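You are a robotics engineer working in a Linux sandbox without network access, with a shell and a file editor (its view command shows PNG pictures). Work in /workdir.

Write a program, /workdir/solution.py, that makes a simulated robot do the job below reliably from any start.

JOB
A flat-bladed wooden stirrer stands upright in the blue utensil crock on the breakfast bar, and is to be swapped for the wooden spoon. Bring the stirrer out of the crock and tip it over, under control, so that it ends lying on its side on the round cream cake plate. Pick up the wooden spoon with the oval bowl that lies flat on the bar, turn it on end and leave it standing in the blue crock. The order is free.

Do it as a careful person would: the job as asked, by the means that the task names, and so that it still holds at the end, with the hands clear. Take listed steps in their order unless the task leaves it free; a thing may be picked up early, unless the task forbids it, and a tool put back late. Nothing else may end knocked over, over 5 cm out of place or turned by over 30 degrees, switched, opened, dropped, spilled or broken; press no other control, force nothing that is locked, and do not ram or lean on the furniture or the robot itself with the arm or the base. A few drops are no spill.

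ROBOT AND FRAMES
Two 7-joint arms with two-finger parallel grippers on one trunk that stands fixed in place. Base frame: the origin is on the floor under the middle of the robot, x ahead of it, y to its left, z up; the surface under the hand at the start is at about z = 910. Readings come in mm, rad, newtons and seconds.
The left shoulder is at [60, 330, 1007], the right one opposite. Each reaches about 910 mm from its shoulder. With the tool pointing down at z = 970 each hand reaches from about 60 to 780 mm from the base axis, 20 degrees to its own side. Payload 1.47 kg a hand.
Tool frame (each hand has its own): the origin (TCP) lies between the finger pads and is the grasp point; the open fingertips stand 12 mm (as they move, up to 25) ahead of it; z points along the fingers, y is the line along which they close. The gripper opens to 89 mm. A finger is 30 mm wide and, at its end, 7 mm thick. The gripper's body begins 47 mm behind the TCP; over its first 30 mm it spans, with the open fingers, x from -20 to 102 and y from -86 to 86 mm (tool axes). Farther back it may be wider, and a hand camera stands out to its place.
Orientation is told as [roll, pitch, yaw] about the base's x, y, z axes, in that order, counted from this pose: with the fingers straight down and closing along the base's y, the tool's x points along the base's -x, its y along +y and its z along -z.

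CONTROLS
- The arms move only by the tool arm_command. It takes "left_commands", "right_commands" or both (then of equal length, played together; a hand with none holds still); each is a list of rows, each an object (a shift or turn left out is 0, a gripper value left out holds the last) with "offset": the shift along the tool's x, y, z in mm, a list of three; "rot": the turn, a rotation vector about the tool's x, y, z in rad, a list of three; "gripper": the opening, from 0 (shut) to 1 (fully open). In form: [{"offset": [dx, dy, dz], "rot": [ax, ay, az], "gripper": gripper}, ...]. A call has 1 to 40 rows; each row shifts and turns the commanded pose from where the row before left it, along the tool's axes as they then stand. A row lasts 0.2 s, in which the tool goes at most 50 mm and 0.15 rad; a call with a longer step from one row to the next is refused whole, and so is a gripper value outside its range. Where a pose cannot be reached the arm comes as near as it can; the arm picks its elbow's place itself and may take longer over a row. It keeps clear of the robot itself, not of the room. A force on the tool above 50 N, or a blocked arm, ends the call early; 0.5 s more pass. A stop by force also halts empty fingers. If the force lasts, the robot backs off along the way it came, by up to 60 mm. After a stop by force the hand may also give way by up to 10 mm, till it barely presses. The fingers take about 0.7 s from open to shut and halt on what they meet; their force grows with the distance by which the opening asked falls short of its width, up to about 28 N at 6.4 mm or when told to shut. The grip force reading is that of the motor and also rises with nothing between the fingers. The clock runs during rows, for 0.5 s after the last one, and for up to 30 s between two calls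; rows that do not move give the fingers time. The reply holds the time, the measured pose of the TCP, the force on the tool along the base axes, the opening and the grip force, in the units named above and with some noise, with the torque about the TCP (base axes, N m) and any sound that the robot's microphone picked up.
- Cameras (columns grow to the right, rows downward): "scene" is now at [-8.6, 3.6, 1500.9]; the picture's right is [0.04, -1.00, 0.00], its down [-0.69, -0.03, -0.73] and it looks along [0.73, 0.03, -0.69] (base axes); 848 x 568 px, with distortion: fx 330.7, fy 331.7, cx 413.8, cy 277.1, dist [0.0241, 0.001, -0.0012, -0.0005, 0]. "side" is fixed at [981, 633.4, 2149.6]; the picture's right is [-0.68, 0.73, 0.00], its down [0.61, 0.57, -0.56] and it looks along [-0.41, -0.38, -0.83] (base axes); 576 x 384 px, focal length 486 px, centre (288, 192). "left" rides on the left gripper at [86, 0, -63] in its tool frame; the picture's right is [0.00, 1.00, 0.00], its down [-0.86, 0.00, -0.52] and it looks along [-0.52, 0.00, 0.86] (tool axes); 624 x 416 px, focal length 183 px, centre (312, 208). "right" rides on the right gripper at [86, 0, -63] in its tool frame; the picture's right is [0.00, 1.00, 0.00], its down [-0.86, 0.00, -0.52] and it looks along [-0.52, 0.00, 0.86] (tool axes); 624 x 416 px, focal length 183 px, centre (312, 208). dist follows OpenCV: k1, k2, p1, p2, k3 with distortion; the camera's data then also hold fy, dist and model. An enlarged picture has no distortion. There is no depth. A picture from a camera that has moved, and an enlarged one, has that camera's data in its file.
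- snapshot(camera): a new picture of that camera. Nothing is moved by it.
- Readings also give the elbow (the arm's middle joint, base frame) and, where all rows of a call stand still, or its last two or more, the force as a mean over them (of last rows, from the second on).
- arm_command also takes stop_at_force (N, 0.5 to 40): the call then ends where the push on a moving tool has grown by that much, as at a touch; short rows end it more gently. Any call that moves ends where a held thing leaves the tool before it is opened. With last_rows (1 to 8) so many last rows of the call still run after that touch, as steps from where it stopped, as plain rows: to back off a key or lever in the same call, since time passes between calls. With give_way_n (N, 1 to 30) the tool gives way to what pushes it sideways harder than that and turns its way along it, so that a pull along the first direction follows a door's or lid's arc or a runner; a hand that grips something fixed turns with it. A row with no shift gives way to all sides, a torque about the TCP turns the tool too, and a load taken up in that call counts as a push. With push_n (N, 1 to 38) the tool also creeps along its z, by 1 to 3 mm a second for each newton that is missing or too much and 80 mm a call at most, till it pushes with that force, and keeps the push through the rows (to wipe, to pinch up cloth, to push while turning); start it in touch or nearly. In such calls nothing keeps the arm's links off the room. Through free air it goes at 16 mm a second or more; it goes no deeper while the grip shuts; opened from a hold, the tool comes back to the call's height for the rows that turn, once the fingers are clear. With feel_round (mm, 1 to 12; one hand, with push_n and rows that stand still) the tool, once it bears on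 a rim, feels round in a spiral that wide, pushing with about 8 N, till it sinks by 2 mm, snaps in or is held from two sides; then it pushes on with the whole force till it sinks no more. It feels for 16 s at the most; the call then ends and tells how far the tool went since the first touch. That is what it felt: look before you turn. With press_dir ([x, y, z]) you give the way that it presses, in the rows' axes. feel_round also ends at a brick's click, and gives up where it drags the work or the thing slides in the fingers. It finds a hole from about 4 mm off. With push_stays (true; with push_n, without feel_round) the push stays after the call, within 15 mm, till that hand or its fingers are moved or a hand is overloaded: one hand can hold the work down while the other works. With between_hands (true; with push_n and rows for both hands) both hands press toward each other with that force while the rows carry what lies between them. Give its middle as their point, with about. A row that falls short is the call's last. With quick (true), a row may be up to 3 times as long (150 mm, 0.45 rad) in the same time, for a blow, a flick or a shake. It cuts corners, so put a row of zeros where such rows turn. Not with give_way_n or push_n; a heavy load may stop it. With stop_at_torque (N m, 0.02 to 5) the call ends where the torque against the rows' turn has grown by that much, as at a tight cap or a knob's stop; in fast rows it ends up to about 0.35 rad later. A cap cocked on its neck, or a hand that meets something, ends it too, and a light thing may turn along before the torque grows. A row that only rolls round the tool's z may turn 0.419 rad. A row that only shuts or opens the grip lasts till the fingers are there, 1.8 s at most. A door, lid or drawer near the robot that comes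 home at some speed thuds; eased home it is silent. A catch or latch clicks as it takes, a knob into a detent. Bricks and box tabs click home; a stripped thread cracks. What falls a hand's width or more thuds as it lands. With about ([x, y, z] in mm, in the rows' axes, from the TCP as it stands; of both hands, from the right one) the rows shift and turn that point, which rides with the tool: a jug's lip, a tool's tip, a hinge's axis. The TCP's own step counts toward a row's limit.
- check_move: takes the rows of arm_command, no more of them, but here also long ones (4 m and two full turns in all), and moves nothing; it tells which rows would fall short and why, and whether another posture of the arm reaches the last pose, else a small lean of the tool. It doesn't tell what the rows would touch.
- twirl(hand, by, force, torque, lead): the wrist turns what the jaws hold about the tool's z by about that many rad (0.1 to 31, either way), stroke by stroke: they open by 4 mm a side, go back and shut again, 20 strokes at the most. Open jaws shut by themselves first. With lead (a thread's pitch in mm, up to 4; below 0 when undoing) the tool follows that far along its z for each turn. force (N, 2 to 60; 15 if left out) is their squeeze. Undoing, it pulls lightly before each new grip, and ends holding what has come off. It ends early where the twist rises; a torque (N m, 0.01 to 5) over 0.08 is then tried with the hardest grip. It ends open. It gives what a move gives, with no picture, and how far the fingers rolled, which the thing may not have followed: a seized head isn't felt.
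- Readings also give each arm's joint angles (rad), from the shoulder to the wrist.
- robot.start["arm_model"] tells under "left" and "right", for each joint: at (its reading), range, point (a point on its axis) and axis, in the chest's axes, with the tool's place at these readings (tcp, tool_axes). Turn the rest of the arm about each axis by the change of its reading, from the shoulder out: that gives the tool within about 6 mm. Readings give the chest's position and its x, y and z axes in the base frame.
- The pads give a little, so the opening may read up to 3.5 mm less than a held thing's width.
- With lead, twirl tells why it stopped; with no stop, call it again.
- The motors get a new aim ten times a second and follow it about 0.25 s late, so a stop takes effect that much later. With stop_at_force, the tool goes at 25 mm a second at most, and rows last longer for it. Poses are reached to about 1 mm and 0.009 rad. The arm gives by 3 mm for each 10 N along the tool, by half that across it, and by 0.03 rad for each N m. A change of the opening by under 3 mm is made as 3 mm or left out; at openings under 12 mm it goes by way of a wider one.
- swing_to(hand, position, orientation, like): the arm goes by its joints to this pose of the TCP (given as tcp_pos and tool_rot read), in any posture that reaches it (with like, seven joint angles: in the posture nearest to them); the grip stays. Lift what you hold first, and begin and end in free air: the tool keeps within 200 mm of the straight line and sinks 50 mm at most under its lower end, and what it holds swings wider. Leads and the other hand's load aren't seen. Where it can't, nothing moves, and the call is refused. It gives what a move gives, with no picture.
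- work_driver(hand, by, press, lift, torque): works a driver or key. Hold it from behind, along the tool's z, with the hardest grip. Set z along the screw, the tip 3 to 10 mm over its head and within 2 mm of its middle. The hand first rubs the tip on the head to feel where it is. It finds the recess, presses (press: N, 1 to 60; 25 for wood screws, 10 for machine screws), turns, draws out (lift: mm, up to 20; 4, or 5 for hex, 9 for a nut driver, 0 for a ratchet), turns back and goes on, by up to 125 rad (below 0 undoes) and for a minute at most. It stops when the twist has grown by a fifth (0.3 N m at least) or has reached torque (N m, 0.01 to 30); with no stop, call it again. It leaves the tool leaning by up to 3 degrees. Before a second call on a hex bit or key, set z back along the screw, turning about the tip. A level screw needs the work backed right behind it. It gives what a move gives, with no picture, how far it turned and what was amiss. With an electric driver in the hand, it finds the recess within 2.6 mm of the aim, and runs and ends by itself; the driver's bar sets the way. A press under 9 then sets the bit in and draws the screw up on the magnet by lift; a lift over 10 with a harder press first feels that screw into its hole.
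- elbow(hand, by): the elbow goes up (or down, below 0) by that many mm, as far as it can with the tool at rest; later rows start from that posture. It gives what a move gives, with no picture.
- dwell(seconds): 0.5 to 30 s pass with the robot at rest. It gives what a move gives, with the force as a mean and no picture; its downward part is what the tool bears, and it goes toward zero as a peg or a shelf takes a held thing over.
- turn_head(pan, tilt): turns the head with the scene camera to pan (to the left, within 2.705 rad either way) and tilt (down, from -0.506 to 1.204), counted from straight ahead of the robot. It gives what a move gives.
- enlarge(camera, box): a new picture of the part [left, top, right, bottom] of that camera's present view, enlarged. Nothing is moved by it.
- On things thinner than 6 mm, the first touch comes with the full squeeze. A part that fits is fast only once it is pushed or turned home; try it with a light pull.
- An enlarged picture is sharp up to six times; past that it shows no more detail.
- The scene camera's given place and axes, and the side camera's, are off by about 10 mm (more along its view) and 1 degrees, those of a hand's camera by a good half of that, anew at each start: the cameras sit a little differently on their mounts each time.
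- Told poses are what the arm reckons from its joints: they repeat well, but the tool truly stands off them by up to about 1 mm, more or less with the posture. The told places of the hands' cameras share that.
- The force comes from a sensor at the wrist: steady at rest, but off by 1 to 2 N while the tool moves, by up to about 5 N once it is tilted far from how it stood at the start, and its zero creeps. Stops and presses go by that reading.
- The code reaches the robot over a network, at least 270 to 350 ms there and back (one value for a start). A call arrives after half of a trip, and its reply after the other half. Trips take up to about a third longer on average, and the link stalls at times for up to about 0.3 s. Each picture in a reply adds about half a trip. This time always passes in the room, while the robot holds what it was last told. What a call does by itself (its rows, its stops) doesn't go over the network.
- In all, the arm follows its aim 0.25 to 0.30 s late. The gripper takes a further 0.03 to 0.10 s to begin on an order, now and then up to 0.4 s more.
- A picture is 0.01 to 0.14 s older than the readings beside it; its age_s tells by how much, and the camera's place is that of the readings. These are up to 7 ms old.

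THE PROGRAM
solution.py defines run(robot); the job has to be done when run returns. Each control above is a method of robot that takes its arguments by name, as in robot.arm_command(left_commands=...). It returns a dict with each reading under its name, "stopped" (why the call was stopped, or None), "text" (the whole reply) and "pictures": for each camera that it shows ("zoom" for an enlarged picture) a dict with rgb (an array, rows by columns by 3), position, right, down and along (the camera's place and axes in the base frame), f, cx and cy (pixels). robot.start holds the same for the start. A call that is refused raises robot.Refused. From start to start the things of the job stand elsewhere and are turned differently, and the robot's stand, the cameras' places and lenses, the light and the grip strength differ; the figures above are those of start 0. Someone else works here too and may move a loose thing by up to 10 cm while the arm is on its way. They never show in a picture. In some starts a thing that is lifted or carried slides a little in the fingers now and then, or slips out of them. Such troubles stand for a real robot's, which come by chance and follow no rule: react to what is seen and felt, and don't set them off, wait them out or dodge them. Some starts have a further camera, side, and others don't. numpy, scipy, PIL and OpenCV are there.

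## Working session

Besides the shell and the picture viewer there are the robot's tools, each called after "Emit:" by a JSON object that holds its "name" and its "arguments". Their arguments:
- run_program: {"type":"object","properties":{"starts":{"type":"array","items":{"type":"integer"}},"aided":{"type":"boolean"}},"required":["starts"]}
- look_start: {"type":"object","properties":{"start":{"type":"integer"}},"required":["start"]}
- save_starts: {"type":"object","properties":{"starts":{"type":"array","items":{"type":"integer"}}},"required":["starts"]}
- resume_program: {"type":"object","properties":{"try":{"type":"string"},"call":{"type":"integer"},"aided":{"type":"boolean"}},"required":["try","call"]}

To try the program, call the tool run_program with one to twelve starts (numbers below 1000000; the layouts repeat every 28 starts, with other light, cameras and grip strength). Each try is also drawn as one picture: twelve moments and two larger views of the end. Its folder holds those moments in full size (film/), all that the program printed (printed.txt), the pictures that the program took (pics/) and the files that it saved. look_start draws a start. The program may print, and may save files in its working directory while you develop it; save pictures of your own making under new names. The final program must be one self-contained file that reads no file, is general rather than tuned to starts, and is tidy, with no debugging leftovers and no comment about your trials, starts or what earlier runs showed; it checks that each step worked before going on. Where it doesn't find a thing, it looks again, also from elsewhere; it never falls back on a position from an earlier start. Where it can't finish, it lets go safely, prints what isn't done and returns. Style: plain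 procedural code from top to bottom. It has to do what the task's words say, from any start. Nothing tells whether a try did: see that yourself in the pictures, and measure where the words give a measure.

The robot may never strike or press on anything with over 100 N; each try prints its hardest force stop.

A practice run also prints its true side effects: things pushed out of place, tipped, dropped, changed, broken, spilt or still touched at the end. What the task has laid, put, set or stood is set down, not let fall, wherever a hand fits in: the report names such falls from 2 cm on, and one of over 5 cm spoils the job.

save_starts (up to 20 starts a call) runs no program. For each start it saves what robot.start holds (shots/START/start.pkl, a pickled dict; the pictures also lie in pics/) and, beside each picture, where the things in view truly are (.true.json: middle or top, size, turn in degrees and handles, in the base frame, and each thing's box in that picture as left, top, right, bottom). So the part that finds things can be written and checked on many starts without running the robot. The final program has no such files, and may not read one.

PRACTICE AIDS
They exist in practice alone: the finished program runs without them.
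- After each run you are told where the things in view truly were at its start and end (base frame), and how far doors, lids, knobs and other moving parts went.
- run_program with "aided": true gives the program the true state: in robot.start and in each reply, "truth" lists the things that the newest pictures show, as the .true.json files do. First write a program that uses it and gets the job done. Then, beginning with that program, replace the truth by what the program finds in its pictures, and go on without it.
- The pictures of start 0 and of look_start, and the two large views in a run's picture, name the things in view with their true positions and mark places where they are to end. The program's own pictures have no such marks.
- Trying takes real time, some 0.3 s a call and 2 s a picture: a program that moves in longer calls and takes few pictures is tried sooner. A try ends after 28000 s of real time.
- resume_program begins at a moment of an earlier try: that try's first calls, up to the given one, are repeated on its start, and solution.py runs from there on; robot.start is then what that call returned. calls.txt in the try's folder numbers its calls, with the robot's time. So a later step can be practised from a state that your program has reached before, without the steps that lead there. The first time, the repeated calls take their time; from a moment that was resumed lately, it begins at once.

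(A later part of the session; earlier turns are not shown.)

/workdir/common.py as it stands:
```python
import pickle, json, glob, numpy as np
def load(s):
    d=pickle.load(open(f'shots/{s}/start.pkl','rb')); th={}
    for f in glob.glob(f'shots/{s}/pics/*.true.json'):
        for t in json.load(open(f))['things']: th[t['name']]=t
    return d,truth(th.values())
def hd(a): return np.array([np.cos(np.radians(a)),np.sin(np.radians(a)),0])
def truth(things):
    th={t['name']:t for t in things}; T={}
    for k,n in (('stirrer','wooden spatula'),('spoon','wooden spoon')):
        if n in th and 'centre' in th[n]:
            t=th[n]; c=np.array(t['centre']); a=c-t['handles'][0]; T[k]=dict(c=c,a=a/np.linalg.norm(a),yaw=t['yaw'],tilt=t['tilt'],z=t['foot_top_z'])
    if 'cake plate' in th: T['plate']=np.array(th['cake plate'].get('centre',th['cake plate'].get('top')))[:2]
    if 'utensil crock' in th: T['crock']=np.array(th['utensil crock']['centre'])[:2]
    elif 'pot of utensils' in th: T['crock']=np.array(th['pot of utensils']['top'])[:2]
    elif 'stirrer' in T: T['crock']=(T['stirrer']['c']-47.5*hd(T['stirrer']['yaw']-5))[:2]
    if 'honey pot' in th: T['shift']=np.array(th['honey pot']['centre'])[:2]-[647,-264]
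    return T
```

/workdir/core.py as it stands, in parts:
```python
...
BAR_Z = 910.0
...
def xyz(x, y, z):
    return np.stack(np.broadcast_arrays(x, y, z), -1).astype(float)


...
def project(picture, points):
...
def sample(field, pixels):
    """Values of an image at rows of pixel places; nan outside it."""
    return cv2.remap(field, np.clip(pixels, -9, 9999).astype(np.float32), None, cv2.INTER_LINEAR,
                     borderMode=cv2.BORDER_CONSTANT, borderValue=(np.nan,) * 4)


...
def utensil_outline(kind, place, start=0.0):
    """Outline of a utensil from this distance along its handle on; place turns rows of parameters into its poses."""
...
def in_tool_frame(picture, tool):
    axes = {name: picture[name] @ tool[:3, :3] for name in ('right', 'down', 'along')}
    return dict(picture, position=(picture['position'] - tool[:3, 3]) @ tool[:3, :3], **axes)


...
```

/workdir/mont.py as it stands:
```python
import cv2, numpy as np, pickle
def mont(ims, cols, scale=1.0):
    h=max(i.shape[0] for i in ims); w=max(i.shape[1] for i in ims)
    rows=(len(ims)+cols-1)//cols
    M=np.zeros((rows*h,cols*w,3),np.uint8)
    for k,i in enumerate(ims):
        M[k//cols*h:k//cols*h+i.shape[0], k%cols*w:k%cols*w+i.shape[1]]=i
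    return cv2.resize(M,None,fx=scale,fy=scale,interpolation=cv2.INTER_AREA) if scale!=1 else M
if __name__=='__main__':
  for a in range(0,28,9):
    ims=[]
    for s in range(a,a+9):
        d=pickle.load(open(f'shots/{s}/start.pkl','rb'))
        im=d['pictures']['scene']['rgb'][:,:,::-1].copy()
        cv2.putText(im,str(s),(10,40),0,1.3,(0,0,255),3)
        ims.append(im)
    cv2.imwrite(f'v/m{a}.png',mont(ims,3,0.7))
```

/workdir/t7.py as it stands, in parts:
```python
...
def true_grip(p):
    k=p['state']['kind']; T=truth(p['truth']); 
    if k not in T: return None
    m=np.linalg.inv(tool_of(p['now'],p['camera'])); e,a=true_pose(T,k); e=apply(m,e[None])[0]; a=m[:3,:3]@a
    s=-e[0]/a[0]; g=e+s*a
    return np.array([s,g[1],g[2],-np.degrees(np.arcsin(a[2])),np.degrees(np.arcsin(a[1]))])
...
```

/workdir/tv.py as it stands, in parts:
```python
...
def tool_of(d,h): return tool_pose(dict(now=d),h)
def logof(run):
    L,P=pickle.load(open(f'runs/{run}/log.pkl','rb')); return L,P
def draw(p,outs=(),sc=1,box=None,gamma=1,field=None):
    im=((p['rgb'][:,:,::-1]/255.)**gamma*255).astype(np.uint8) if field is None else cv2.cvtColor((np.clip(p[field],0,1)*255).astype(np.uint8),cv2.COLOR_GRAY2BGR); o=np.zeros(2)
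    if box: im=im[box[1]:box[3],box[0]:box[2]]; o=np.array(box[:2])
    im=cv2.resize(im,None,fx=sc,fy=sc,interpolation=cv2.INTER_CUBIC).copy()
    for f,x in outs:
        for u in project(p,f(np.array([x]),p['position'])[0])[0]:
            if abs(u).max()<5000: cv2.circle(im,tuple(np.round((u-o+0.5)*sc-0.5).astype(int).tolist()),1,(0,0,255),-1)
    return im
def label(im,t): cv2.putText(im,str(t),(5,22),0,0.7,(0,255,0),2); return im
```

View /workdir/runs/013_start10/film.png

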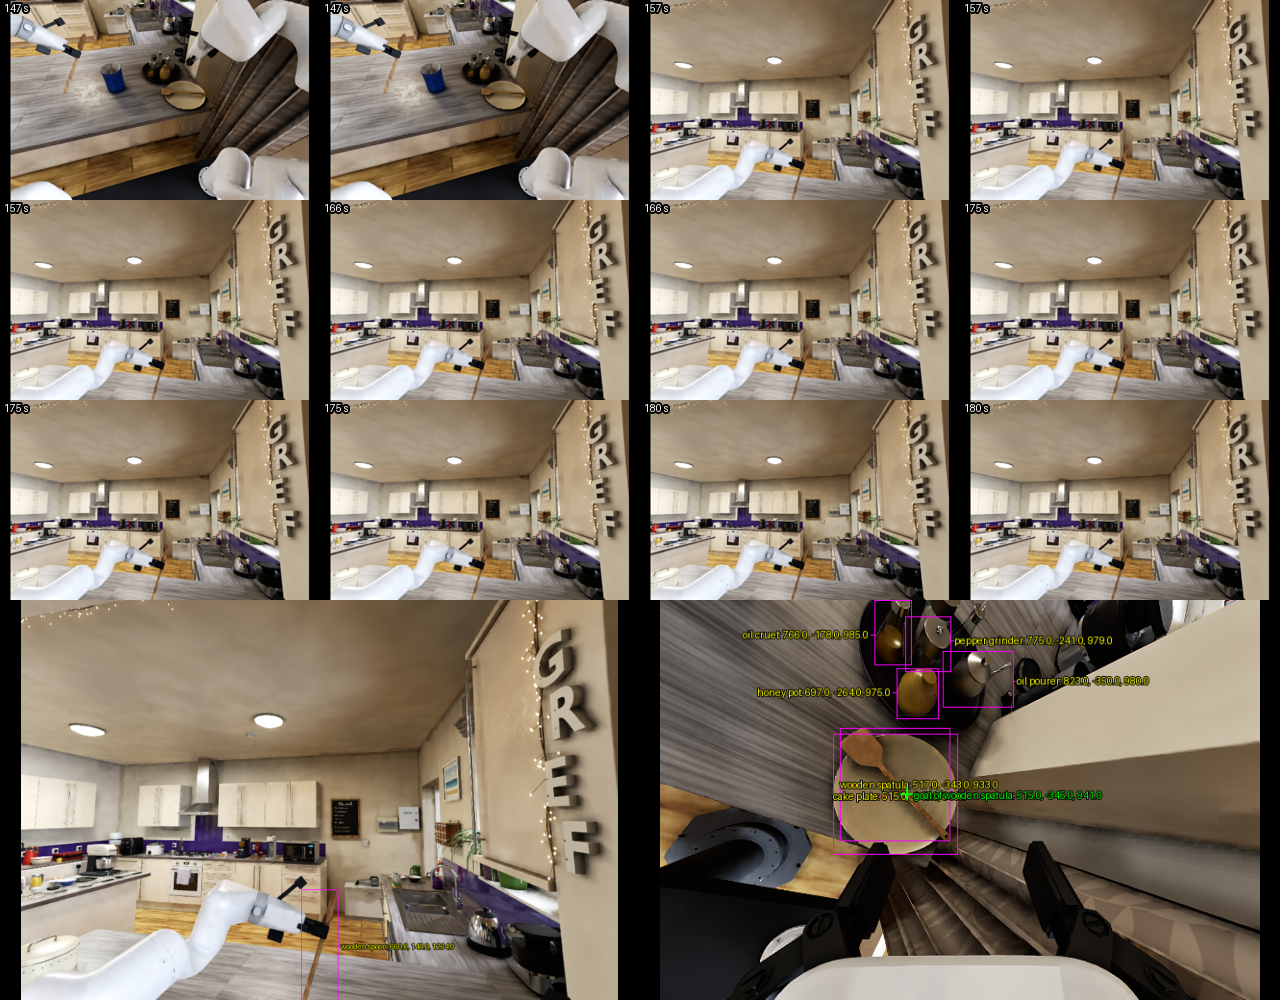

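```bash
cd /workdir && grep -v '^\.$' runs/011_start11/printed.txt | cut -c1-170 | awk '/stand_in_crock/{f=1} f' | grep -v 'route\|crock_outline\|disc_outline' | head -70; for s in 1 3 4 6 7 8; do echo == $s; grep -E 'TRUE.*spoon|travel left' runs/011_start$s/printed.txt | tail -8 | cut -c1-130; done
```

```text
>> stand_in_crock ('left',) {} 139.8
   fit wood utensil_outline [28] [191.6   1.3  17.9  -1.8  13.4] 0.63 0.2
      TRUE 79 wooden spoon [624.0, 239.0, 1112.0] 103.0 24 [1043.0, 1180.0]
      TRUE 80 wooden spoon [539.0, 97.0, 1279.0] 92.0 56 [1155.0, 1403.0]
      TRUE 81 wooden spoon [485.0, 72.0, 1259.0] -154.0 90 [1109.0, 1408.0]
   travel left 108 price 0.0 [ 0.93 -0.    0.21  1.78 -1.55  1.81  1.77] tcp [ 467.   57. 1301.] z [0.79 0.62 0.03] 4.8 t 150.4
   fit wood utensil_outline [29] [191.    2.3  17.9  -2.7  12.7] 0.62 0.2
      TRUE 85 wooden spoon [483.0, 70.0, 1243.0] -145.0 92 [1093.0, 1392.0]
   glide left [ 463.9   55.1 1284.4] goal [ 463.5   55.5 1284.2] False [0.5, 0.5, -0.7] 11.2 t 154.1
   fit wood utensil_outline [32] [190.6   1.   17.9  -3.1  10.1] 0.62 0.2
      TRUE 89 wooden spoon [454.0, 45.0, 1084.0] -145.0 101 [935.0, 1233.0]
   glide left [ 429.3   27.2 1121.5] goal [ 428.8   27.5 1122.5] False [0.7, 0.1, -0.9] 11.2 t 164.2
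      TRUE 90 wooden spoon [454.0, 46.0, 1067.0] -145.0 101 [918.0, 1216.0]
   NOTE 90 stopped in row 17 (left hand): the force on the tool changed by as much as was asked; the commanded pose now lies on the row's line, as far along as the tool g
   glide left [ 428.8   27.3 1104.1] goal [ 428.8   27.5 1077.5] True [1.0, -0.1, 0.2] 11.2 t 168.5
      TRUE 93 wooden spoon [448.0, 41.0, 1057.0] -144.0 113 [915.0, 1199.0]
   glide left [ 363.9  -23.7 1086.4] goal [ 363.4  -24.  1086.4] False [0.7, 0.4, -0.4] 38.0 t 177.7
>> look_round (0,) {} 177.7
   travel left 0 price 0.0 [ 0.25 -0.71 -0.41  1.92  0.25  1.39 -0.61] tcp [ 400.  370. 1285.] z [ 0.5  -0.42 -0.76] 1.3 t 189.2
   fit wood utensil_outline [37, 38, 39] [-144.7   48.7  -23.5   -6.2   18.7] 0.4 0.4
   fit wood utensil_outline [37] [ 490.8 -203.8  933.9   91.2    0. ] 0.47 0.4
   fit wood utensil_outline [40] [ 485.4 -205.7  938.8   92.8    1.7] 0.59 0.2
   fit wood utensil_outline [40] [ 477.7 -203.4  947.5   94.3    3. ] 0.43 0.2
   lying {'stirrer': array([ 490.53, -207.68,  933.  ,   92.78,    0.  ])}
>> take_standing ('left',) {} 190.6
   travel left 20 price 0.19 [ 0.05 -0.05 -0.14  1.81  0.98  1.77 -2.17] tcp [ 465.  154. 1168.] z [-0.22 -0.84 -0.49] 2.3 t 204.1
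   fit wood utensil_outline [41, 41, 42, 43] [-138.5   54.9   -7.6   12.    13.5] 0.41 0.7
   glide left [ 444.6   79.7 1125.5] goal [ 444.4   79.4 1125.8] False [-0.2, 0.1, 0.3] 59.5 t 211.3
   fit wood utensil_outline [44, 44, 45, 46] [-140.3   53.2   -8.2   12.    11. ] 0.4 0.9
   glide left [ 433.3   36.9 1105.4] goal [ 433.6   37.3 1105. ] False [0.1, 0.2, -0.3] 59.5 t 217.1
   fit wood utensil_outline [47] [196.8   1.4  12.    8.  -20.6] 0.53 0.1
   gripped [196.77   1.43  11.98   7.95 -20.58]
      TRUE 123 wooden spoon [485.0, 73.0, 1258.0] -114.0 92 [1109.0, 1408.0]
   glide left [ 486.7   78.6 1308.7] goal [ 486.9   77.6 1308.5] False [-0.2, 0.2, -0.5] 11.2 t 225.8
>> stand_in_crock ('left',) {} 225.8
   fit wood utensil_outline [48] [196.5   1.   12.    6.  -15.7] 0.56 0.1
      TRUE 125 wooden spoon [488.0, 80.0, 1271.0] 65.0 89 [1121.0, 1420.0]
      TRUE 126 wooden spoon [489.0, 83.0, 1271.0] -108.0 90 [1122.0, 1420.0]
      TRUE 127 wooden spoon [485.0, 71.0, 1258.0] -94.0 91 [1108.0, 1407.0]
   travel left 18 price 0.0 [ 0.06  0.18 -0.08  1.46  1.44  1.96 -1.68] tcp [ 488.   77. 1308.] z [-0.37 -0.92 -0.1 ] 5.0 t 235.1
   fit wood utensil_outline [49] [196.1   1.6  12.    6.7 -17.7] 0.52 0.2
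      TRUE 131 wooden spoon [486.0, 75.0, 1242.0] -93.0 91 [1092.0, 1391.0]
   glide left [ 489.1   81.4 1291.5] goal [ 489.3   81.4 1291.7] False [-0.6, -0.1, -0.3] 11.2 t 238.7
   fit wood utensil_outline [52] [196.    1.2  12.    7.5 -19.3] 0.51 0.1
      TRUE 135 wooden spoon [502.0, 111.0, 1084.0] 71.0 84 [933.0, 1234.0]
   glide left [ 506.7  123.5 1131.7] goal [ 506.2  124.3 1131.3] False [-0.4, 0.0, 0.0] 11.2 t 248.4
      TRUE 136 wooden spoon [502.0, 111.0, 1069.0] 71.0 84 [918.0, 1219.0]
   NOTE 136 stopped in row 16 (left hand): the force on the tool changed by as much as was asked; the commanded pose now lies on the row's line, as far along as the tool 
   glide left [ 506.7  123.4 1116.8] goal [ 506.2  124.3 1086.3] True [-0.3, 0.2, 0.5] 11.2 t 252.5
   glide left [ 538.   201.7 1113.7] goal [ 538.2  202.3 1114.3] False [-0.2, -0.2, 0.0] 37.6 t 261.6
>> look_round (0,) {} 261.6
   travel left 0 price 0.0 [-0.34 -0.61 -0.13  1.89  0.57  1.53 -0.88] tcp [ 400.  370. 1285.] z [ 0.5  -0.42 -0.76] 0.1 t 267.2
   fit wood utensil_outline [57, 58, 59] [ 65.   51.   39.9  -2.8 169. ] 0.51 0.4
   fit wood utensil_outline [57] [ 491.6 -203.7  933.9   91.4    0. ] 0.46 0.4
   fit wood utensil_outline [60] [ 485.5 -204.7  939.3   92.8    1.7] 0.6 0.1
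   fit wood utensil_outline [60] [ 478.2 -202.8  947.6   94.3    3. ] 0.45 0.1
   lying {'stirrer': array([ 491.13, -206.95,  933.  ,   92.79,    0.  ])}
Done: the stirrer lies on the plate and the spoon stands in the crock.

== 1
      TRUE 79 wooden spoon [561.0, 118.0, 1259.0] -97.0 66 [1118.0, 1399.0]
      TRUE 80 wooden spoon [551.0, 83.0, 1257.0] 100.0 91 [1107.0, 1406.0]
   travel left 24 price 0.0 [-0.26  0.15  0.21  1.67  1.65  1.75 -1.8 ] tcp [ 554.  108. 1299.] z [-0.1  -0.98  0.15] 4.4 t 143.1
      TRUE 84 wooden spoon [551.0, 88.0, 1241.0] 95.0 92 [1092.0, 1391.0]
      TRUE 88 wooden spoon [554.0, 126.0, 1084.0] 85.0 100 [935.0, 1233.0]
      TRUE 89 wooden spoon [553.0, 127.0, 1067.0] 83.0 101 [918.0, 1215.0]
      TRUE 92 wooden spoon [554.0, 134.0, 1064.0] 83.0 106 [917.0, 1211.0]
   travel left 0 price 0.0 [-0.39 -0.61 -0.11  1.89  0.59  1.54 -0.9 ] tcp [ 400.  370. 1285.] z [ 0.5  -0.42 -0.76] 1.3 t 176.1
== 3
      TRUE 83 wooden spoon [489.0, 53.0, 1255.0] -43.0 65 [1123.0, 1387.0]
      TRUE 84 wooden spoon [507.0, -50.0, 1257.0] 81.0 90 [1108.0, 1407.0]
   travel left 24 price 0.0 [-0.02  0.28  0.31  1.44  1.5   1.64 -1.7 ] tcp [ 513.  -33. 1301.] z [-0.34 -0.94  0.03] 4.2 t 147.4
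      TRUE 88 wooden spoon [509.0, -44.0, 1244.0] -127.0 89 [1095.0, 1393.0]
      TRUE 92 wooden spoon [521.0, -8.0, 1085.0] 69.0 98 [936.0, 1234.0]
      TRUE 93 wooden spoon [522.0, -8.0, 1068.0] 69.0 98 [919.0, 1217.0]
      TRUE 96 wooden spoon [524.0, -4.0, 1067.0] 69.0 101 [918.0, 1215.0]
   travel left 0 price 0.0 [-0.36 -0.61 -0.12  1.89  0.58  1.54 -0.89] tcp [ 400.  370. 1285.] z [ 0.5  -0.42 -0.76] 0.1 t 179.0
== 4
      TRUE 78 wooden spoon [554.0, 82.0, 1262.0] -121.0 71 [1117.0, 1408.0]
      TRUE 79 wooden spoon [556.0, 41.0, 1258.0] 76.0 91 [1108.0, 1407.0]
   travel left 24 price 0.0 [-0.14  0.23  0.21  1.5   1.53  1.67 -1.72] tcp [ 560.   60. 1300.] z [-0.17 -0.99  0.02] 4.8 t 145.2
      TRUE 83 wooden spoon [558.0, 46.0, 1242.0] 74.0 90 [1093.0, 1392.0]
      TRUE 87 wooden spoon [563.0, 84.0, 1085.0] 82.0 98 [936.0, 1235.0]
      TRUE 88 wooden spoon [564.0, 84.0, 1068.0] 82.0 98 [919.0, 1217.0]
      TRUE 91 wooden spoon [565.0, 90.0, 1066.0] 82.0 102 [918.0, 1214.0]
   travel left 0 price 0.0 [-0.38 -0.6  -0.11  1.89  0.59  1.54 -0.9 ] tcp [ 400.  370. 1285.] z [ 0.5  -0.42 -0.76] 0.2 t 178.4
== 6
      TRUE 75 wooden spoon [547.0, -6.0, 1266.0] -56.0 75 [1118.0, 1413.0]
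      TRUE 76 wooden spoon [541.0, -42.0, 1258.0] 78.0 91 [1108.0, 1407.0]
   travel left 24 price 0.0 [-0.04  0.35  0.32  1.34  1.48  1.6  -1.68] tcp [ 547.  -24. 1301.] z [-0.3  -0.95  0.03] 4.6 t 140.2
      TRUE 80 wooden spoon [542.0, -37.0, 1243.0] 73.0 91 [1094.0, 1392.0]
      TRUE 84 wooden spoon [553.0, 1.0, 1085.0] 71.0 98 [936.0, 1234.0]
      TRUE 85 wooden spoon [553.0, 2.0, 1068.0] 72.0 98 [919.0, 1217.0]
      TRUE 88 wooden spoon [552.0, 11.0, 1060.0] 65.0 107 [913.0, 1207.0]
   travel left 0 price 0.0 [-0.36 -0.6  -0.12  1.89  0.58  1.53 -0.89] tcp [ 400.  370. 1285.] z [ 0.5  -0.42 -0.76] 0.2 t 173.2
== 7
      TRUE 72 wooden spoon [445.0, 117.0, 1266.0] -71.0 73 [1119.0, 1413.0]
      TRUE 73 wooden spoon [426.0, 78.0, 1256.0] 75.0 92 [1107.0, 1406.0]
   travel left 24 price 0.0 [ 0.06 -0.15 -0.12  1.95  1.54  1.86 -1.79] tcp [ 432.   97. 1301.] z [-0.24 -0.97  0.06] 5.1 t 134.5
      TRUE 77 wooden spoon [427.0, 84.0, 1243.0] -102.0 90 [1093.0, 1392.0]
      TRUE 81 wooden spoon [436.0, 125.0, 1087.0] 72.0 95 [937.0, 1236.0]
      TRUE 82 wooden spoon [436.0, 124.0, 1069.0] 75.0 95 [919.0, 1218.0]
      TRUE 85 wooden spoon [438.0, 129.0, 1068.0] 71.0 97 [919.0, 1217.0]
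   travel left 0 price 0.0 [-0.33 -0.61 -0.13  1.89  0.56  1.53 -0.88] tcp [ 400.  370. 1285.] z [ 0.5  -0.42 -0.76] 0.1 t 165.8
== 8
      TRUE 76 wooden spoon [388.0, 60.0, 1256.0] -44.0 84 [1115.0, 1397.0]
      TRUE 77 wooden spoon [399.0, 26.0, 1254.0] 59.0 94 [1105.0, 1404.0]
   travel left 18 price 0.0 [-0.04  0.04  0.13  1.71  1.5   2.02 -1.76] tcp [ 410.   45. 1301.] z [-0.52 -0.86  0.01] 4.9 t 137.2
      TRUE 81 wooden spoon [401.0, 30.0, 1239.0] 61.0 95 [1089.0, 1389.0]
      TRUE 85 wooden spoon [421.0, 62.0, 1081.0] 60.0 103 [933.0, 1229.0]
      TRUE 86 wooden spoon [420.0, 63.0, 1065.0] 59.0 104 [918.0, 1213.0]
      TRUE 89 wooden spoon [425.0, 69.0, 1060.0] 60.0 110 [916.0, 1204.0]
   travel left 0 price 0.0 [-0.35 -0.6  -0.13  1.88  0.57  1.54 -0.88] tcp [ 400.  370. 1285.] z [ 0.5  -0.42 -0.76] 0.2 t 168.0
```

```bash
cd /workdir && cat tv.py t7.py | head -90; for s in 1 3 4 6 7 8 11; do echo == $s; grep -v '^\.$' runs/011_start$s/printed.txt | awk '/take_lying/{f=1} f' | awk '/gripped/{g=1} g' | grep -E 'gripped|fit wood|TRUE.*spoon|crock_outline' | awk '/wood utensil_outline \[[0-9]+,/{exit} {print}' | cut -c1-100 | grep -v TRUE; done
```

```text
import sys,time,pickle,glob
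from core import *
import core as C
from common import load,truth
from mont import mont
np.set_printoptions(precision=1,suppress=True,linewidth=200)
def tool_of(d,h): return tool_pose(dict(now=d),h)
def logof(run):
    L,P=pickle.load(open(f'runs/{run}/log.pkl','rb')); return L,P
def draw(p,outs=(),sc=1,box=None,gamma=1,field=None):
    im=((p['rgb'][:,:,::-1]/255.)**gamma*255).astype(np.uint8) if field is None else cv2.cvtColor((np.clip(p[field],0,1)*255).astype(np.uint8),cv2.COLOR_GRAY2BGR); o=np.zeros(2)
    if box: im=im[box[1]:box[3],box[0]:box[2]]; o=np.array(box[:2])
    im=cv2.resize(im,None,fx=sc,fy=sc,interpolation=cv2.INTER_CUBIC).copy()
    for f,x in outs:
        for u in project(p,f(np.array([x]),p['position'])[0])[0]:
            if abs(u).max()<5000: cv2.circle(im,tuple(np.round((u-o+0.5)*sc-0.5).astype(int).tolist()),1,(0,0,255),-1)
    return im
def label(im,t): cv2.putText(im,str(t),(5,22),0,0.7,(0,255,0),2); return im
exec(open('tv.py').read())
def true_pose(T,k):
    return T[k]['c']-T[k]['a']*149, T[k]['a']
def true_grip(p):
    k=p['state']['kind']; T=truth(p['truth']); 
    if k not in T: return None
    m=np.linalg.inv(tool_of(p['now'],p['camera'])); e,a=true_pose(T,k); e=apply(m,e[None])[0]; a=m[:3,:3]@a
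    s=-e[0]/a[0]; g=e+s*a
    return np.array([s,g[1],g[2],-np.degrees(np.arcsin(a[2])),np.degrees(np.arcsin(a[1]))])
if __name__=='__main__':
  ims=[]
  for run in sorted(glob.glob('runs/009*')+glob.glob('runs/010*')):
    L,P=logof(run[5:]); n=0
    for i,p in enumerate(P):
        if p['state']['holder']==p['camera'] and not (run.endswith('3') and i>12):
            f=[l for l in L if l[1]==[i] and l[2]=='wood']
            if not f: continue
            print(run[5:],i,p['state']['kind'],'prior',p['state']['grip'],'true',true_grip(p),'fit',f[0][4][0],round(f[0][4][1],2))
            if p['state']['kind']=='spoon' and run[-1] in '1258' and run[7]=='0':
                q=in_tool_frame(p,tool_of(p['now'],p['camera'])); ims.append(label(draw(q,[(utensil_outline('spoon',held_pose),f[0][4][0])]),run[5:]))
  cv2.imwrite('v/a.png',mont(ims,3))
== 1
   gripped [192.06   0.94  18.53  -7.39   2.99]
   fit wood utensil_outline [26] [191.6   1.   18.5  -8.8   0.2] 0.64 0.2
   fit wood utensil_outline [27] [192.5   0.7  18.5  -8.5   1.5] 0.62 0.2
   fit blue crock_outline [28, 29] [550.6  90.2] 0.47 0.1
   fit wood utensil_outline [30] [191.8   0.6  18.5  -9.5   1.1] 0.64 0.2
   fit blue crock_outline [31, 32] [550.5  90.2] 0.47 0.1
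   fit blue crock_outline [33, 34] [550.6  90.1] 0.47 0.2
   fit blue crock_outline [35] [575.5  75. ] 0.51 0.1
   fit blue crock_outline [36, 37] [550.8  90.3] 0.35 0.1
   fit blue crock_outline [35] [575.7  75.2] 0.51 0.1
   fit blue crock_outline [36] [558.4  82.5] 0.46 0.1
   fit blue crock_outline [37] [549.3  90.6] 0.45 0.1
== 3
   gripped [192.05  -1.64  14.31  -1.43   1.9 ]
   fit wood utensil_outline [28] [191.8  -1.3  14.3  -1.6   1.7] 0.61 0.2
   fit wood utensil_outline [29] [192.8  -1.2  14.3   0.2  -0.9] 0.56 0.2
   fit blue crock_outline [30, 31] [509.  -47.3] 0.43 0.2
   fit wood utensil_outline [32] [193.1  -1.2  14.3  -0.4  -0.8] 0.59 0.2
   fit blue crock_outline [33, 34] [508.6 -47.1] 0.43 0.1
   fit blue crock_outline [35, 36] [509.2 -47. ] 0.42 0.1
   fit blue crock_outline [37] [491.4 -44.5] 0.48 0.1
   fit blue crock_outline [38, 39] [508.8 -47.1] 0.43 0.2
   fit blue crock_outline [37] [491.4 -44.6] 0.48 0.1
   fit blue crock_outline [38] [510.5 -46.5] 0.55 0.1
   fit blue crock_outline [39] [505.6 -47.8] 0.37 0.1
== 4
   gripped [191.19  -0.23  14.73  -0.4    1.27]
   fit wood utensil_outline [26] [190.7  -0.2  14.7  -1.3   1.5] 0.73 0.2
   fit wood utensil_outline [27] [191.9   0.   14.7  -0.1   1.7] 0.62 0.1
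   fit blue crock_outline [28, 29] [558.   45.1] 0.44 0.2
   fit wood utensil_outline [30] [192.   -0.3  14.7   0.3  -1. ] 0.62 0.2
   fit blue crock_outline [31, 32] [557.8  45.1] 0.44 0.2
   fit blue crock_outline [33, 34] [557.8  45. ] 0.43 0.1
   fit blue crock_outline [35] [539.8  44. ] 0.43 0.1
   fit blue crock_outline [36, 37] [557.9  45.7] 0.46 0.2
   fit blue crock_outline [35] [539.6  44. ] 0.43 0.1
   fit blue crock_outline [36] [557.9  47.3] 0.5 0.1
   fit blue crock_outline [37] [557.   43.2] 0.44 0.1
== 6
   gripped [191.21   0.36  13.87  -0.69   2.97]
   fit wood utensil_outline [26] [191.5   0.3  13.9  -1.4   4.5] 0.75 0.2
   fit wood utensil_outline [27] [192.2  -0.3  13.9  -0.5   1.2] 0.63 0.2
   fit blue crock_outline [28, 29] [542.5 -37.7] 0.43 0.2
   fit wood utensil_outline [30] [192.2   0.2  13.9   0.1   3.9] 0.61 0.2
   fit blue crock_outline [31, 32] [542.3 -37.6] 0.43 0.1
   fit blue crock_outline [33, 34] [542.5 -37.7] 0.41 0.2
   fit blue crock_outline [35] [547.2 -28. ] 0.47 0.1
   fit blue crock_outline [36, 37] [542.  -37.3] 0.39 0.1
   fit blue crock_outline [35] [547.3 -28. ] 0.47 0.1
   fit blue crock_outline [36] [541.  -39.2] 0.54 0.1
   fit blue crock_outline [37] [547.7 -31.4] 0.39 0.1
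== 7
   gripped [191.9   -0.05  13.    -1.6    3.25]
   fit wood utensil_outline [26] [191.8  -0.3  13.   -3.2   1.4] 0.64 0.2
   fit wood utensil_outline [27] [194.   -1.3  13.   -0.4  -8.2] 0.32 0.2
   fit blue crock_outline [28, 29] [428.8  84.6] 0.43 0.1
   fit wood utensil_outline [30] [195.7  -1.2  13.    2.8 -15.1] 0.34 0.2
   fit blue crock_outline [31, 32] [428.8  84.6] 0.42 0.1
   fit blue crock_outline [33, 34] [428.9  84.6] 0.43 0.2
   fit blue crock_outline [35] [443.3  79. ] 0.36 0.1
   fit blue crock_outline [36, 37] [428.8  84.9] 0.38 0.1
   fit blue crock_outline [35] [443.3  79.1] 0.36 0.1
   fit blue crock_outline [36] [434.3  82.8] 0.42 0.1
   fit blue crock_outline [37] [427.2  85.3] 0.49 0.1
== 8
   gripped [191.44  -0.29  14.7   -1.09   0.53]
   fit wood utensil_outline [26] [191.4  -0.   14.7  -0.8   2.4] 0.48 0.3
   fit wood utensil_outline [27] [195.6   2.   14.7   5.9  14.7] 0.16 0.1
   fit blue crock_outline [28, 29] [402.3  31.9] 0.34 0.2
   fit wood utensil_outline [30] [195.4   1.8  14.7   5.3  10.6] 0.2 0.2
   fit blue crock_outline [31, 32] [402.5  32.1] 0.34 0.3
   fit blue crock_outline [33, 34] [402.6  31.7] 0.34 0.2
   fit blue crock_outline [35] [394.3  30.1] 0.34 0.1
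   fit blue crock_outline [36, 37] [402.6  32. ] 0.35 0.1
   fit blue crock_outline [35] [394.5  29.9] 0.34 0.1
   fit blue crock_outline [36] [403.9  32.1] 0.49 0.1
   fit blue crock_outline [37] [396.6  35. ] 0.35 0.1
== 11
   gripped [191.23   1.    17.93  -1.2   12.01]
   fit wood utensil_outline [28] [191.6   1.3  17.9  -1.8  13.4] 0.63 0.2
   fit wood utensil_outline [29] [191.    2.3  17.9  -2.7  12.7] 0.62 0.2
   fit blue crock_outline [30, 31] [482.5  67.6] 0.44 0.2
   fit wood utensil_outline [32] [190.6   1.   17.9  -3.1  10.1] 0.62 0.2
   fit blue crock_outline [33, 34] [482.3  68.2] 0.44 0.2
   fit blue crock_outline [35, 36] [483.9  66.1] 0.28 0.1
   fit blue crock_outline [37] [476.2  77.9] 0.47 0.1
   fit blue crock_outline [38, 39] [481.8  66.9] 0.35 0.1
   fit blue crock_outline [37] [476.3  77.9] 0.47 0.1
   fit blue crock_outline [38] [479.6  64.7] 0.46 0.1
   fit blue crock_outline [39] [485.5  77.1] 0.46 0.1
```

```bash
cd /workdir && cat > t16.py <<'E'
exec(open('t7.py').read().split("if __name__")[0])
ims=[]
for run in sorted(glob.glob('runs/011*')):
    L,P=logof(run[5:])
    for i,p in enumerate(P):
        if p['state']['holder']==p['camera']:
            f=[l for l in L if l[1]==[i] and l[2]=='wood']
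            if not f: continue
            if not run.endswith('10'): print(run[9:],i,p['state']['kind'][:3],'true',true_grip(p),'fit',f[0][4][0],round(f[0][4][1],2))
            if f[0][4][1]<0.45 and len(ims)<6:
                q=in_tool_frame(p,tool_of(p['now'],p['camera'])); ims.append(label(draw(q,[(utensil_outline(p['state']['kind'],held_pose,215),f[0][4][0])]),f'{run[9:]} {i} {f[0][4][1]:.2f}'))
cv2.imwrite('v/a.png',mont(ims,2))
E
python t16.py
```

```text
start1 12 sti true [199.   -0.    8.2   5.3  -0.5] fit [200.1   0.   11.2   8.  -17.2] 0.58
start1 13 sti true [199.4   0.8   8.8   5.2  -0.2] fit [199.6   0.4  11.2   8.  -18.4] 0.55
start1 14 sti true [199.3  -0.4   9.9   4.4  -0.2] fit [200.5   0.7  11.2   7.7 -16.2] 0.54
start1 16 sti true [199.8   0.6   8.9   5.    0.4] fit [200.6   0.6  11.2   7.5 -16.2] 0.43
start1 25 spo true [194.7   0.2  21.5  -5.6   0.3] fit [192.1   0.9  18.5  -7.4   3. ] 0.68
start1 26 spo true [194.3   0.5  22.4  -6.4   0.3] fit [191.6   1.   18.5  -8.8   0.2] 0.64
start1 27 spo true [195.4   0.4  23.7  -6.8   0.1] fit [192.5   0.7  18.5  -8.5   1.5] 0.62
start1 30 spo true [195.4  -0.   24.3  -6.7   0.1] fit [191.8   0.6  18.5  -9.5   1.1] 0.64
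start11 12 sti true [197.6   0.4  14.6  -0.3  -0.4] fit [196.9  -0.1  12.4   0.3   8.5] 0.61
start11 13 sti true [198.5   0.5  14.5  -0.3   0.1] fit [197.1   0.7  12.4   1.6  13.1] 0.62
start11 14 sti true [197.5   0.7  15.4  -0.6   0.6] fit [196.3  -0.2  12.4   0.5   7.2] 0.71
start11 16 sti true [198.2   0.1  15.1  -0.8  -0.2] fit [196.9  -0.2  12.4   0.5   6.5] 0.68
start11 27 spo true [190.6   2.4  20.7   0.6   0.7] fit [191.2   1.   17.9  -1.2  12. ] 0.6
start11 28 spo true [191.2   1.6  20.9   0.2   0.4] fit [191.6   1.3  17.9  -1.8  13.4] 0.63
start11 29 spo true [192.7   1.1  20.4   1.    0.2] fit [191.    2.3  17.9  -2.7  12.7] 0.62
start11 32 spo true [191.8   0.4  21.3   0.6   0.4] fit [190.6   1.   17.9  -3.1  10.1] 0.62
start11 47 spo true [198.3   0.6   9.8   3.4   0.2] fit [196.8   1.4  12.    8.  -20.6] 0.53
start11 48 spo true [198.5  -0.2   9.7   3.5   0.2] fit [196.5   1.   12.    6.  -15.7] 0.56
start11 49 spo true [197.6   0.7   8.7   3.9   0.3] fit [196.1   1.6  12.    6.7 -17.7] 0.52
start11 52 spo true [197.6   0.6   9.    3.8   0.4] fit [196.    1.2  12.    7.5 -19.3] 0.51
start3 12 sti true [197.1  -0.6  10.4   6.4  -0.3] fit [196.4   0.9  10.2   8.2  -7.7] 0.86
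start3 13 sti true [198.    0.2  10.6   6.1   0.3] fit [196.8   0.6  10.2   7.7  -6.3] 0.81
start3 14 sti true [197.9  -1.1  10.4   6.5  -0.8] fit [196.9   1.   10.2   7.6  -4.8] 0.75
start3 16 sti true [198.    1.   10.    6.1   1. ] fit [197.3   1.2  10.2   7.6  -5.3] 0.77
start3 27 spo true [192.8  -0.2  16.3   0.5  -0.4] fit [192.1  -1.6  14.3  -1.4   1.9] 0.56
start3 28 spo true [192.9  -0.5  16.4  -0.1  -0.7] fit [191.8  -1.3  14.3  -1.6   1.7] 0.61
start3 29 spo true [193.2   0.5  15.7   0.3   0.7] fit [192.8  -1.2  14.3   0.2  -0.9] 0.56
start3 32 spo true [193.1  -0.4  15.7   0.3   0.1] fit [193.1  -1.2  14.3  -0.4  -0.8] 0.59
start4 12 sti true [198.1  -0.6  11.3  -2.6  -0. ] fit [198.4   1.3  11.9  -0.3  13.9] 0.85
start4 13 sti true [198.8   1.5  10.7  -2.3   0.8] fit [198.9   0.7  11.9  -0.6  11.8] 0.82
start4 14 sti true [198.    1.   11.8  -3.    0.5] fit [198.1   0.8  11.9  -0.6  12.2] 0.83
start4 16 sti true [198.2   1.   11.   -2.7   0.6] fit [198.3   0.9  11.9  -0.9  11.7] 0.83
start4 25 spo true [192.2  -0.5  16.3   1.5  -0.3] fit [191.2  -0.2  14.7  -0.4   1.3] 0.77
start4 26 spo true [192.1   0.4  15.9   1.5   0.2] fit [190.7  -0.2  14.7  -1.3   1.5] 0.73
start4 27 spo true [192.9   1.3  16.6   1.5   0.6] fit [191.9   0.   14.7  -0.1   1.7] 0.62
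start4 30 spo true [191.8   0.5  17.6   1.1   0.4] fit [192.   -0.3  14.7   0.3  -1. ] 0.62
start6 12 sti true [198.1  -2.   13.7   6.3  -0.3] fit [197.4  -0.   14.5   8.2 -10.8] 0.83
start6 13 sti true [208.4  -2.2  14.6   6.3  -0. ] fit [205.8   0.7  14.5   6.6  -0.9] 0.85
start6 14 sti true [207.   -1.2  14.3   9.   -0.5] fit [205.1   0.4  14.5   9.6   0.3] 0.7
start6 16 sti true [207.2  -1.   14.9   8.4  -0.5] fit [205.8   0.8  14.5   9.7   1.7] 0.62
start6 25 spo true [192.9   1.5  16.4   1.3   0.8] fit [191.2   0.4  13.9  -0.7   3. ] 0.79
start6 26 spo true [192.7   0.8  16.6   0.8   0.8] fit [191.5   0.3  13.9  -1.4   4.5] 0.75
start6 27 spo true [192.4   1.1  16.1   1.3   0.8] fit [192.2  -0.3  13.9  -0.5   1.2] 0.63
start6 30 spo true [192.8   0.9  16.7   0.4   0.6] fit [192.2   0.2  13.9   0.1   3.9] 0.61
start7 12 sti true [197.3  -1.    9.7  -1.1  -0.4] fit [197.6  -0.4   8.2   0.2 -19.1] 0.74
start7 13 sti true [197.8   0.1   8.5  -0.9   0.8] fit [197.6   0.1   8.2   0.2 -20.8] 0.76
start7 14 sti true [198.    0.8   8.   -1.1   0.1] fit [198.    0.1   8.2   1.3 -21.3] 0.64
start7 16 sti true [198.9   0.2   7.9  -1.    0.1] fit [198.7  -0.5   8.2   1.7 -21.9] 0.51
start7 25 spo true [194.5   0.4  16.8   0.6  -0.1] fit [191.9  -0.1  13.   -1.6   3.3] 0.59
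start7 26 spo true [194.2   1.8  17.    0.5   0.8] fit [191.8  -0.3  13.   -3.2   1.4] 0.64
start7 27 spo true [195.1   1.6  17.9  -0.5   0.6] fit [194.   -1.3  13.   -0.4  -8.2] 0.32
start7 30 spo true [194.2   0.9  16.8   0.7   0.4] fit [195.7  -1.2  13.    2.8 -15.1] 0.34
start8 12 sti true [198.9  -0.5   9.9   0.9   0.2] fit [199.6  -0.1   9.9   0.3 -13.5] 0.91
start8 13 sti true [199.6  -0.5   9.2   1.6   0.6] fit [199.8   0.1   9.9   0.5 -11.8] 0.91
start8 14 sti true [199.   -0.6   8.6   1.1  -0.2] fit [198.4  -0.3   9.9   1.  -12.2] 0.65
start8 16 sti true [200.2  -0.4   9.2   0.9   0. ] fit [199.7  -0.1   9.9   1.9 -13.3] 0.59
start8 25 spo true [194.4   1.4  15.6   0.4   0.7] fit [191.4  -0.3  14.7  -1.1   0.5] 0.53
start8 26 spo true [193.5   0.2  15.9  -0.1   0.2] fit [191.4  -0.   14.7  -0.8   2.4] 0.48
start8 27 spo true [196.8   1.2  15.2   5.5   0.6] fit [195.6   2.   14.7   5.9  14.7] 0.16
start8 30 spo true [195.9   0.9  15.7   5.3   0.4] fit [195.4   1.8  14.7   5.3  10.6] 0.2
```

View /workdir/v/a.png

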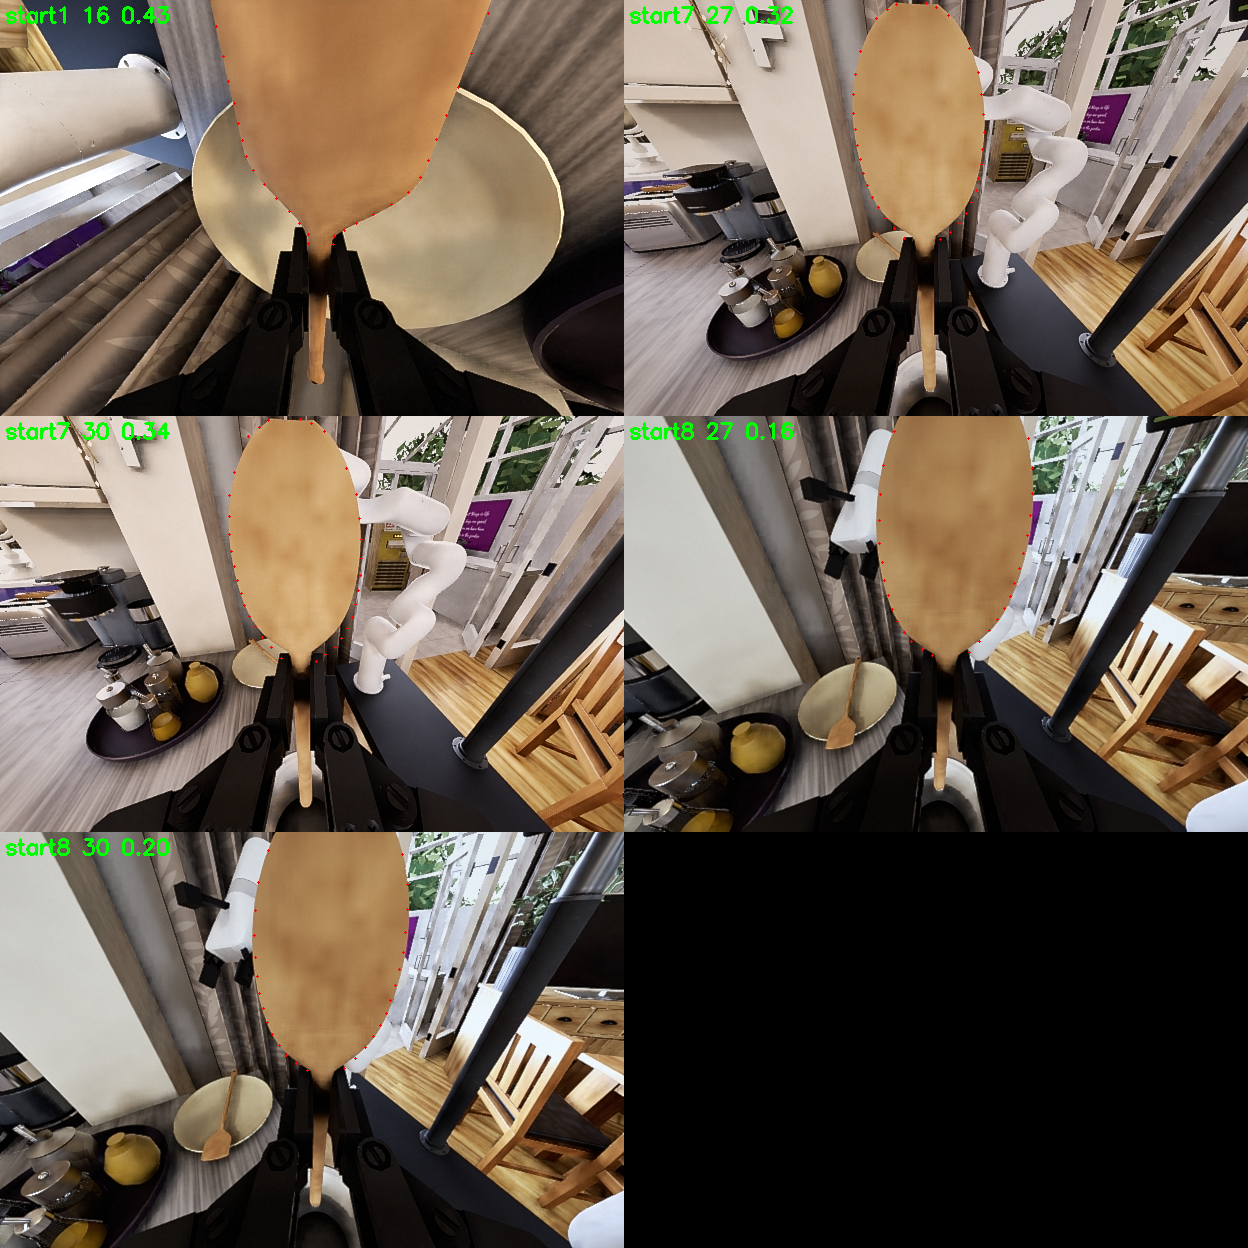

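```bash
cd /workdir && cat > t17.py <<'E'
exec(open('tv.py').read())
np.set_printoptions(precision=2)
def cast(picture):
    rgb = picture['rgb'].astype(np.float32)
    x, y = np.meshgrid(np.arange(380, 950, 12), np.arange(-150, 650, 12))
    bar = sample(rgb, project(picture, xyz(x, y, BAR_Z))).reshape(-1, 3)
    bar = bar[np.isfinite(bar[:, 0])]; n=len(bar)
    bar = (bar if len(bar) > 100 else rgb.reshape(-1, 3)) + 1
    bar = bar[bar.mean(1) >= np.percentile(bar.mean(1), 30)]
    c=np.median(bar / bar.mean(1, keepdims=True), 0)
    return f"{np.log(c[0]/c[1])*100:.0f}/{np.log(c[1]/c[2])*100:.0f}/{np.median(bar.mean(1)):.0f}"
for run in ['011_start1','011_start7','011_start8','011_start11']:
    L,P=logof(run)
    for cam in ('scene','left','right'):
        print(run[9:],cam,' '.join(('z' if p['zoom'] else 'h' if p['state']['holder']==cam else '')+cast(p) for p in P if p['camera']==cam))
E
python t17.py
```

```text
1 scene 8/4/157 z8/5/176 8/4/169 7/4/172 8/4/158 z8/4/177 z12/6/109 8/4/161 8/4/162 8/3/163 8/4/160 z12/6/109
1 left 6/2/169 6/2/159 6/2/183 6/2/161 6/2/174 6/1/172 5/1/172 h5/1/172 h5/1/162 h2/-1/222 h2/-1/202 6/2/168
1 right 7/4/197 7/4/211 7/4/189 7/4/188 h7/4/181 h8/4/181 h16/18/129 h16/18/121 h17/20/127 h17/20/136 7/4/184 7/5/188 7/5/183 7/4/186 7/4/189
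7 scene 9/4/201 z8/4/210 9/4/200 8/4/203 9/4/201 z8/4/212 z13/6/153 8/4/203 8/4/202 9/4/197 9/4/201 z14/7/145
7 left 8/3/190 8/3/164 8/3/185 8/3/164 8/3/188 7/3/189 7/3/193 h8/3/190 h8/3/187 h13/5/123 h12/4/136 8/3/182
7 right -2/-3/193 -2/-3/188 -2/-2/206 -2/-3/197 h-1/-2/207 h-1/-2/206 h7/6/115 h7/6/131 h7/7/127 h7/7/149 -2/-3/191 -2/-3/193 -1/-3/212 -2/-3/197 -1/-3/212
8 scene 7/5/186 z6/4/190 7/5/184 7/5/184 7/5/186 z6/4/190 z13/10/117 6/4/186 6/4/186 7/4/172 7/4/186 z13/10/120
8 left 4/0/149 4/0/153 4/0/148 4/0/153 4/0/158 3/-2/171 2/-2/157 h2/-2/174 h3/-2/151 h23/22/11 h22/19/13 4/0/175
8 right 6/2/192 6/2/167 6/2/176 6/2/178 h7/3/182 h6/2/182 h12/11/132 h12/11/131 h13/11/123 h13/11/125 6/2/167 6/2/194 6/2/194 6/2/197 6/2/198
11 scene 10/6/152 z10/6/158 9/6/151 9/6/152 10/6/149 z9/6/159 z13/7/115 -0/-4/234 -0/-4/234 3/-2/204 10/6/152 z13/7/116 10/5/147 9/4/151 9/6/151 9/6/151 9/4/151 9/6/150 z13/7/115
11 left 7/4/205 7/4/210 7/4/194 7/4/194 7/5/185 8/5/209 7/5/211 8/5/183 8/5/201 h9/6/205 h9/6/181 h7/5/215 h7/5/202 7/4/211 9/6/174 10/7/146 h12/9/148 h11/6/130 h11/6/128 h11/6/147 7/5/183
11 right 5/2/173 5/2/164 4/0/173 4/0/179 h4/0/179 h5/0/165 h10/5/118 h10/5/133 h12/7/111 h12/6/122 5/1/170 5/2/164 5/2/169 6/2/161 5/1/166 5/1/166 5/2/187 5/1/167 5/1/168 5/2/149 5/2/163
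```

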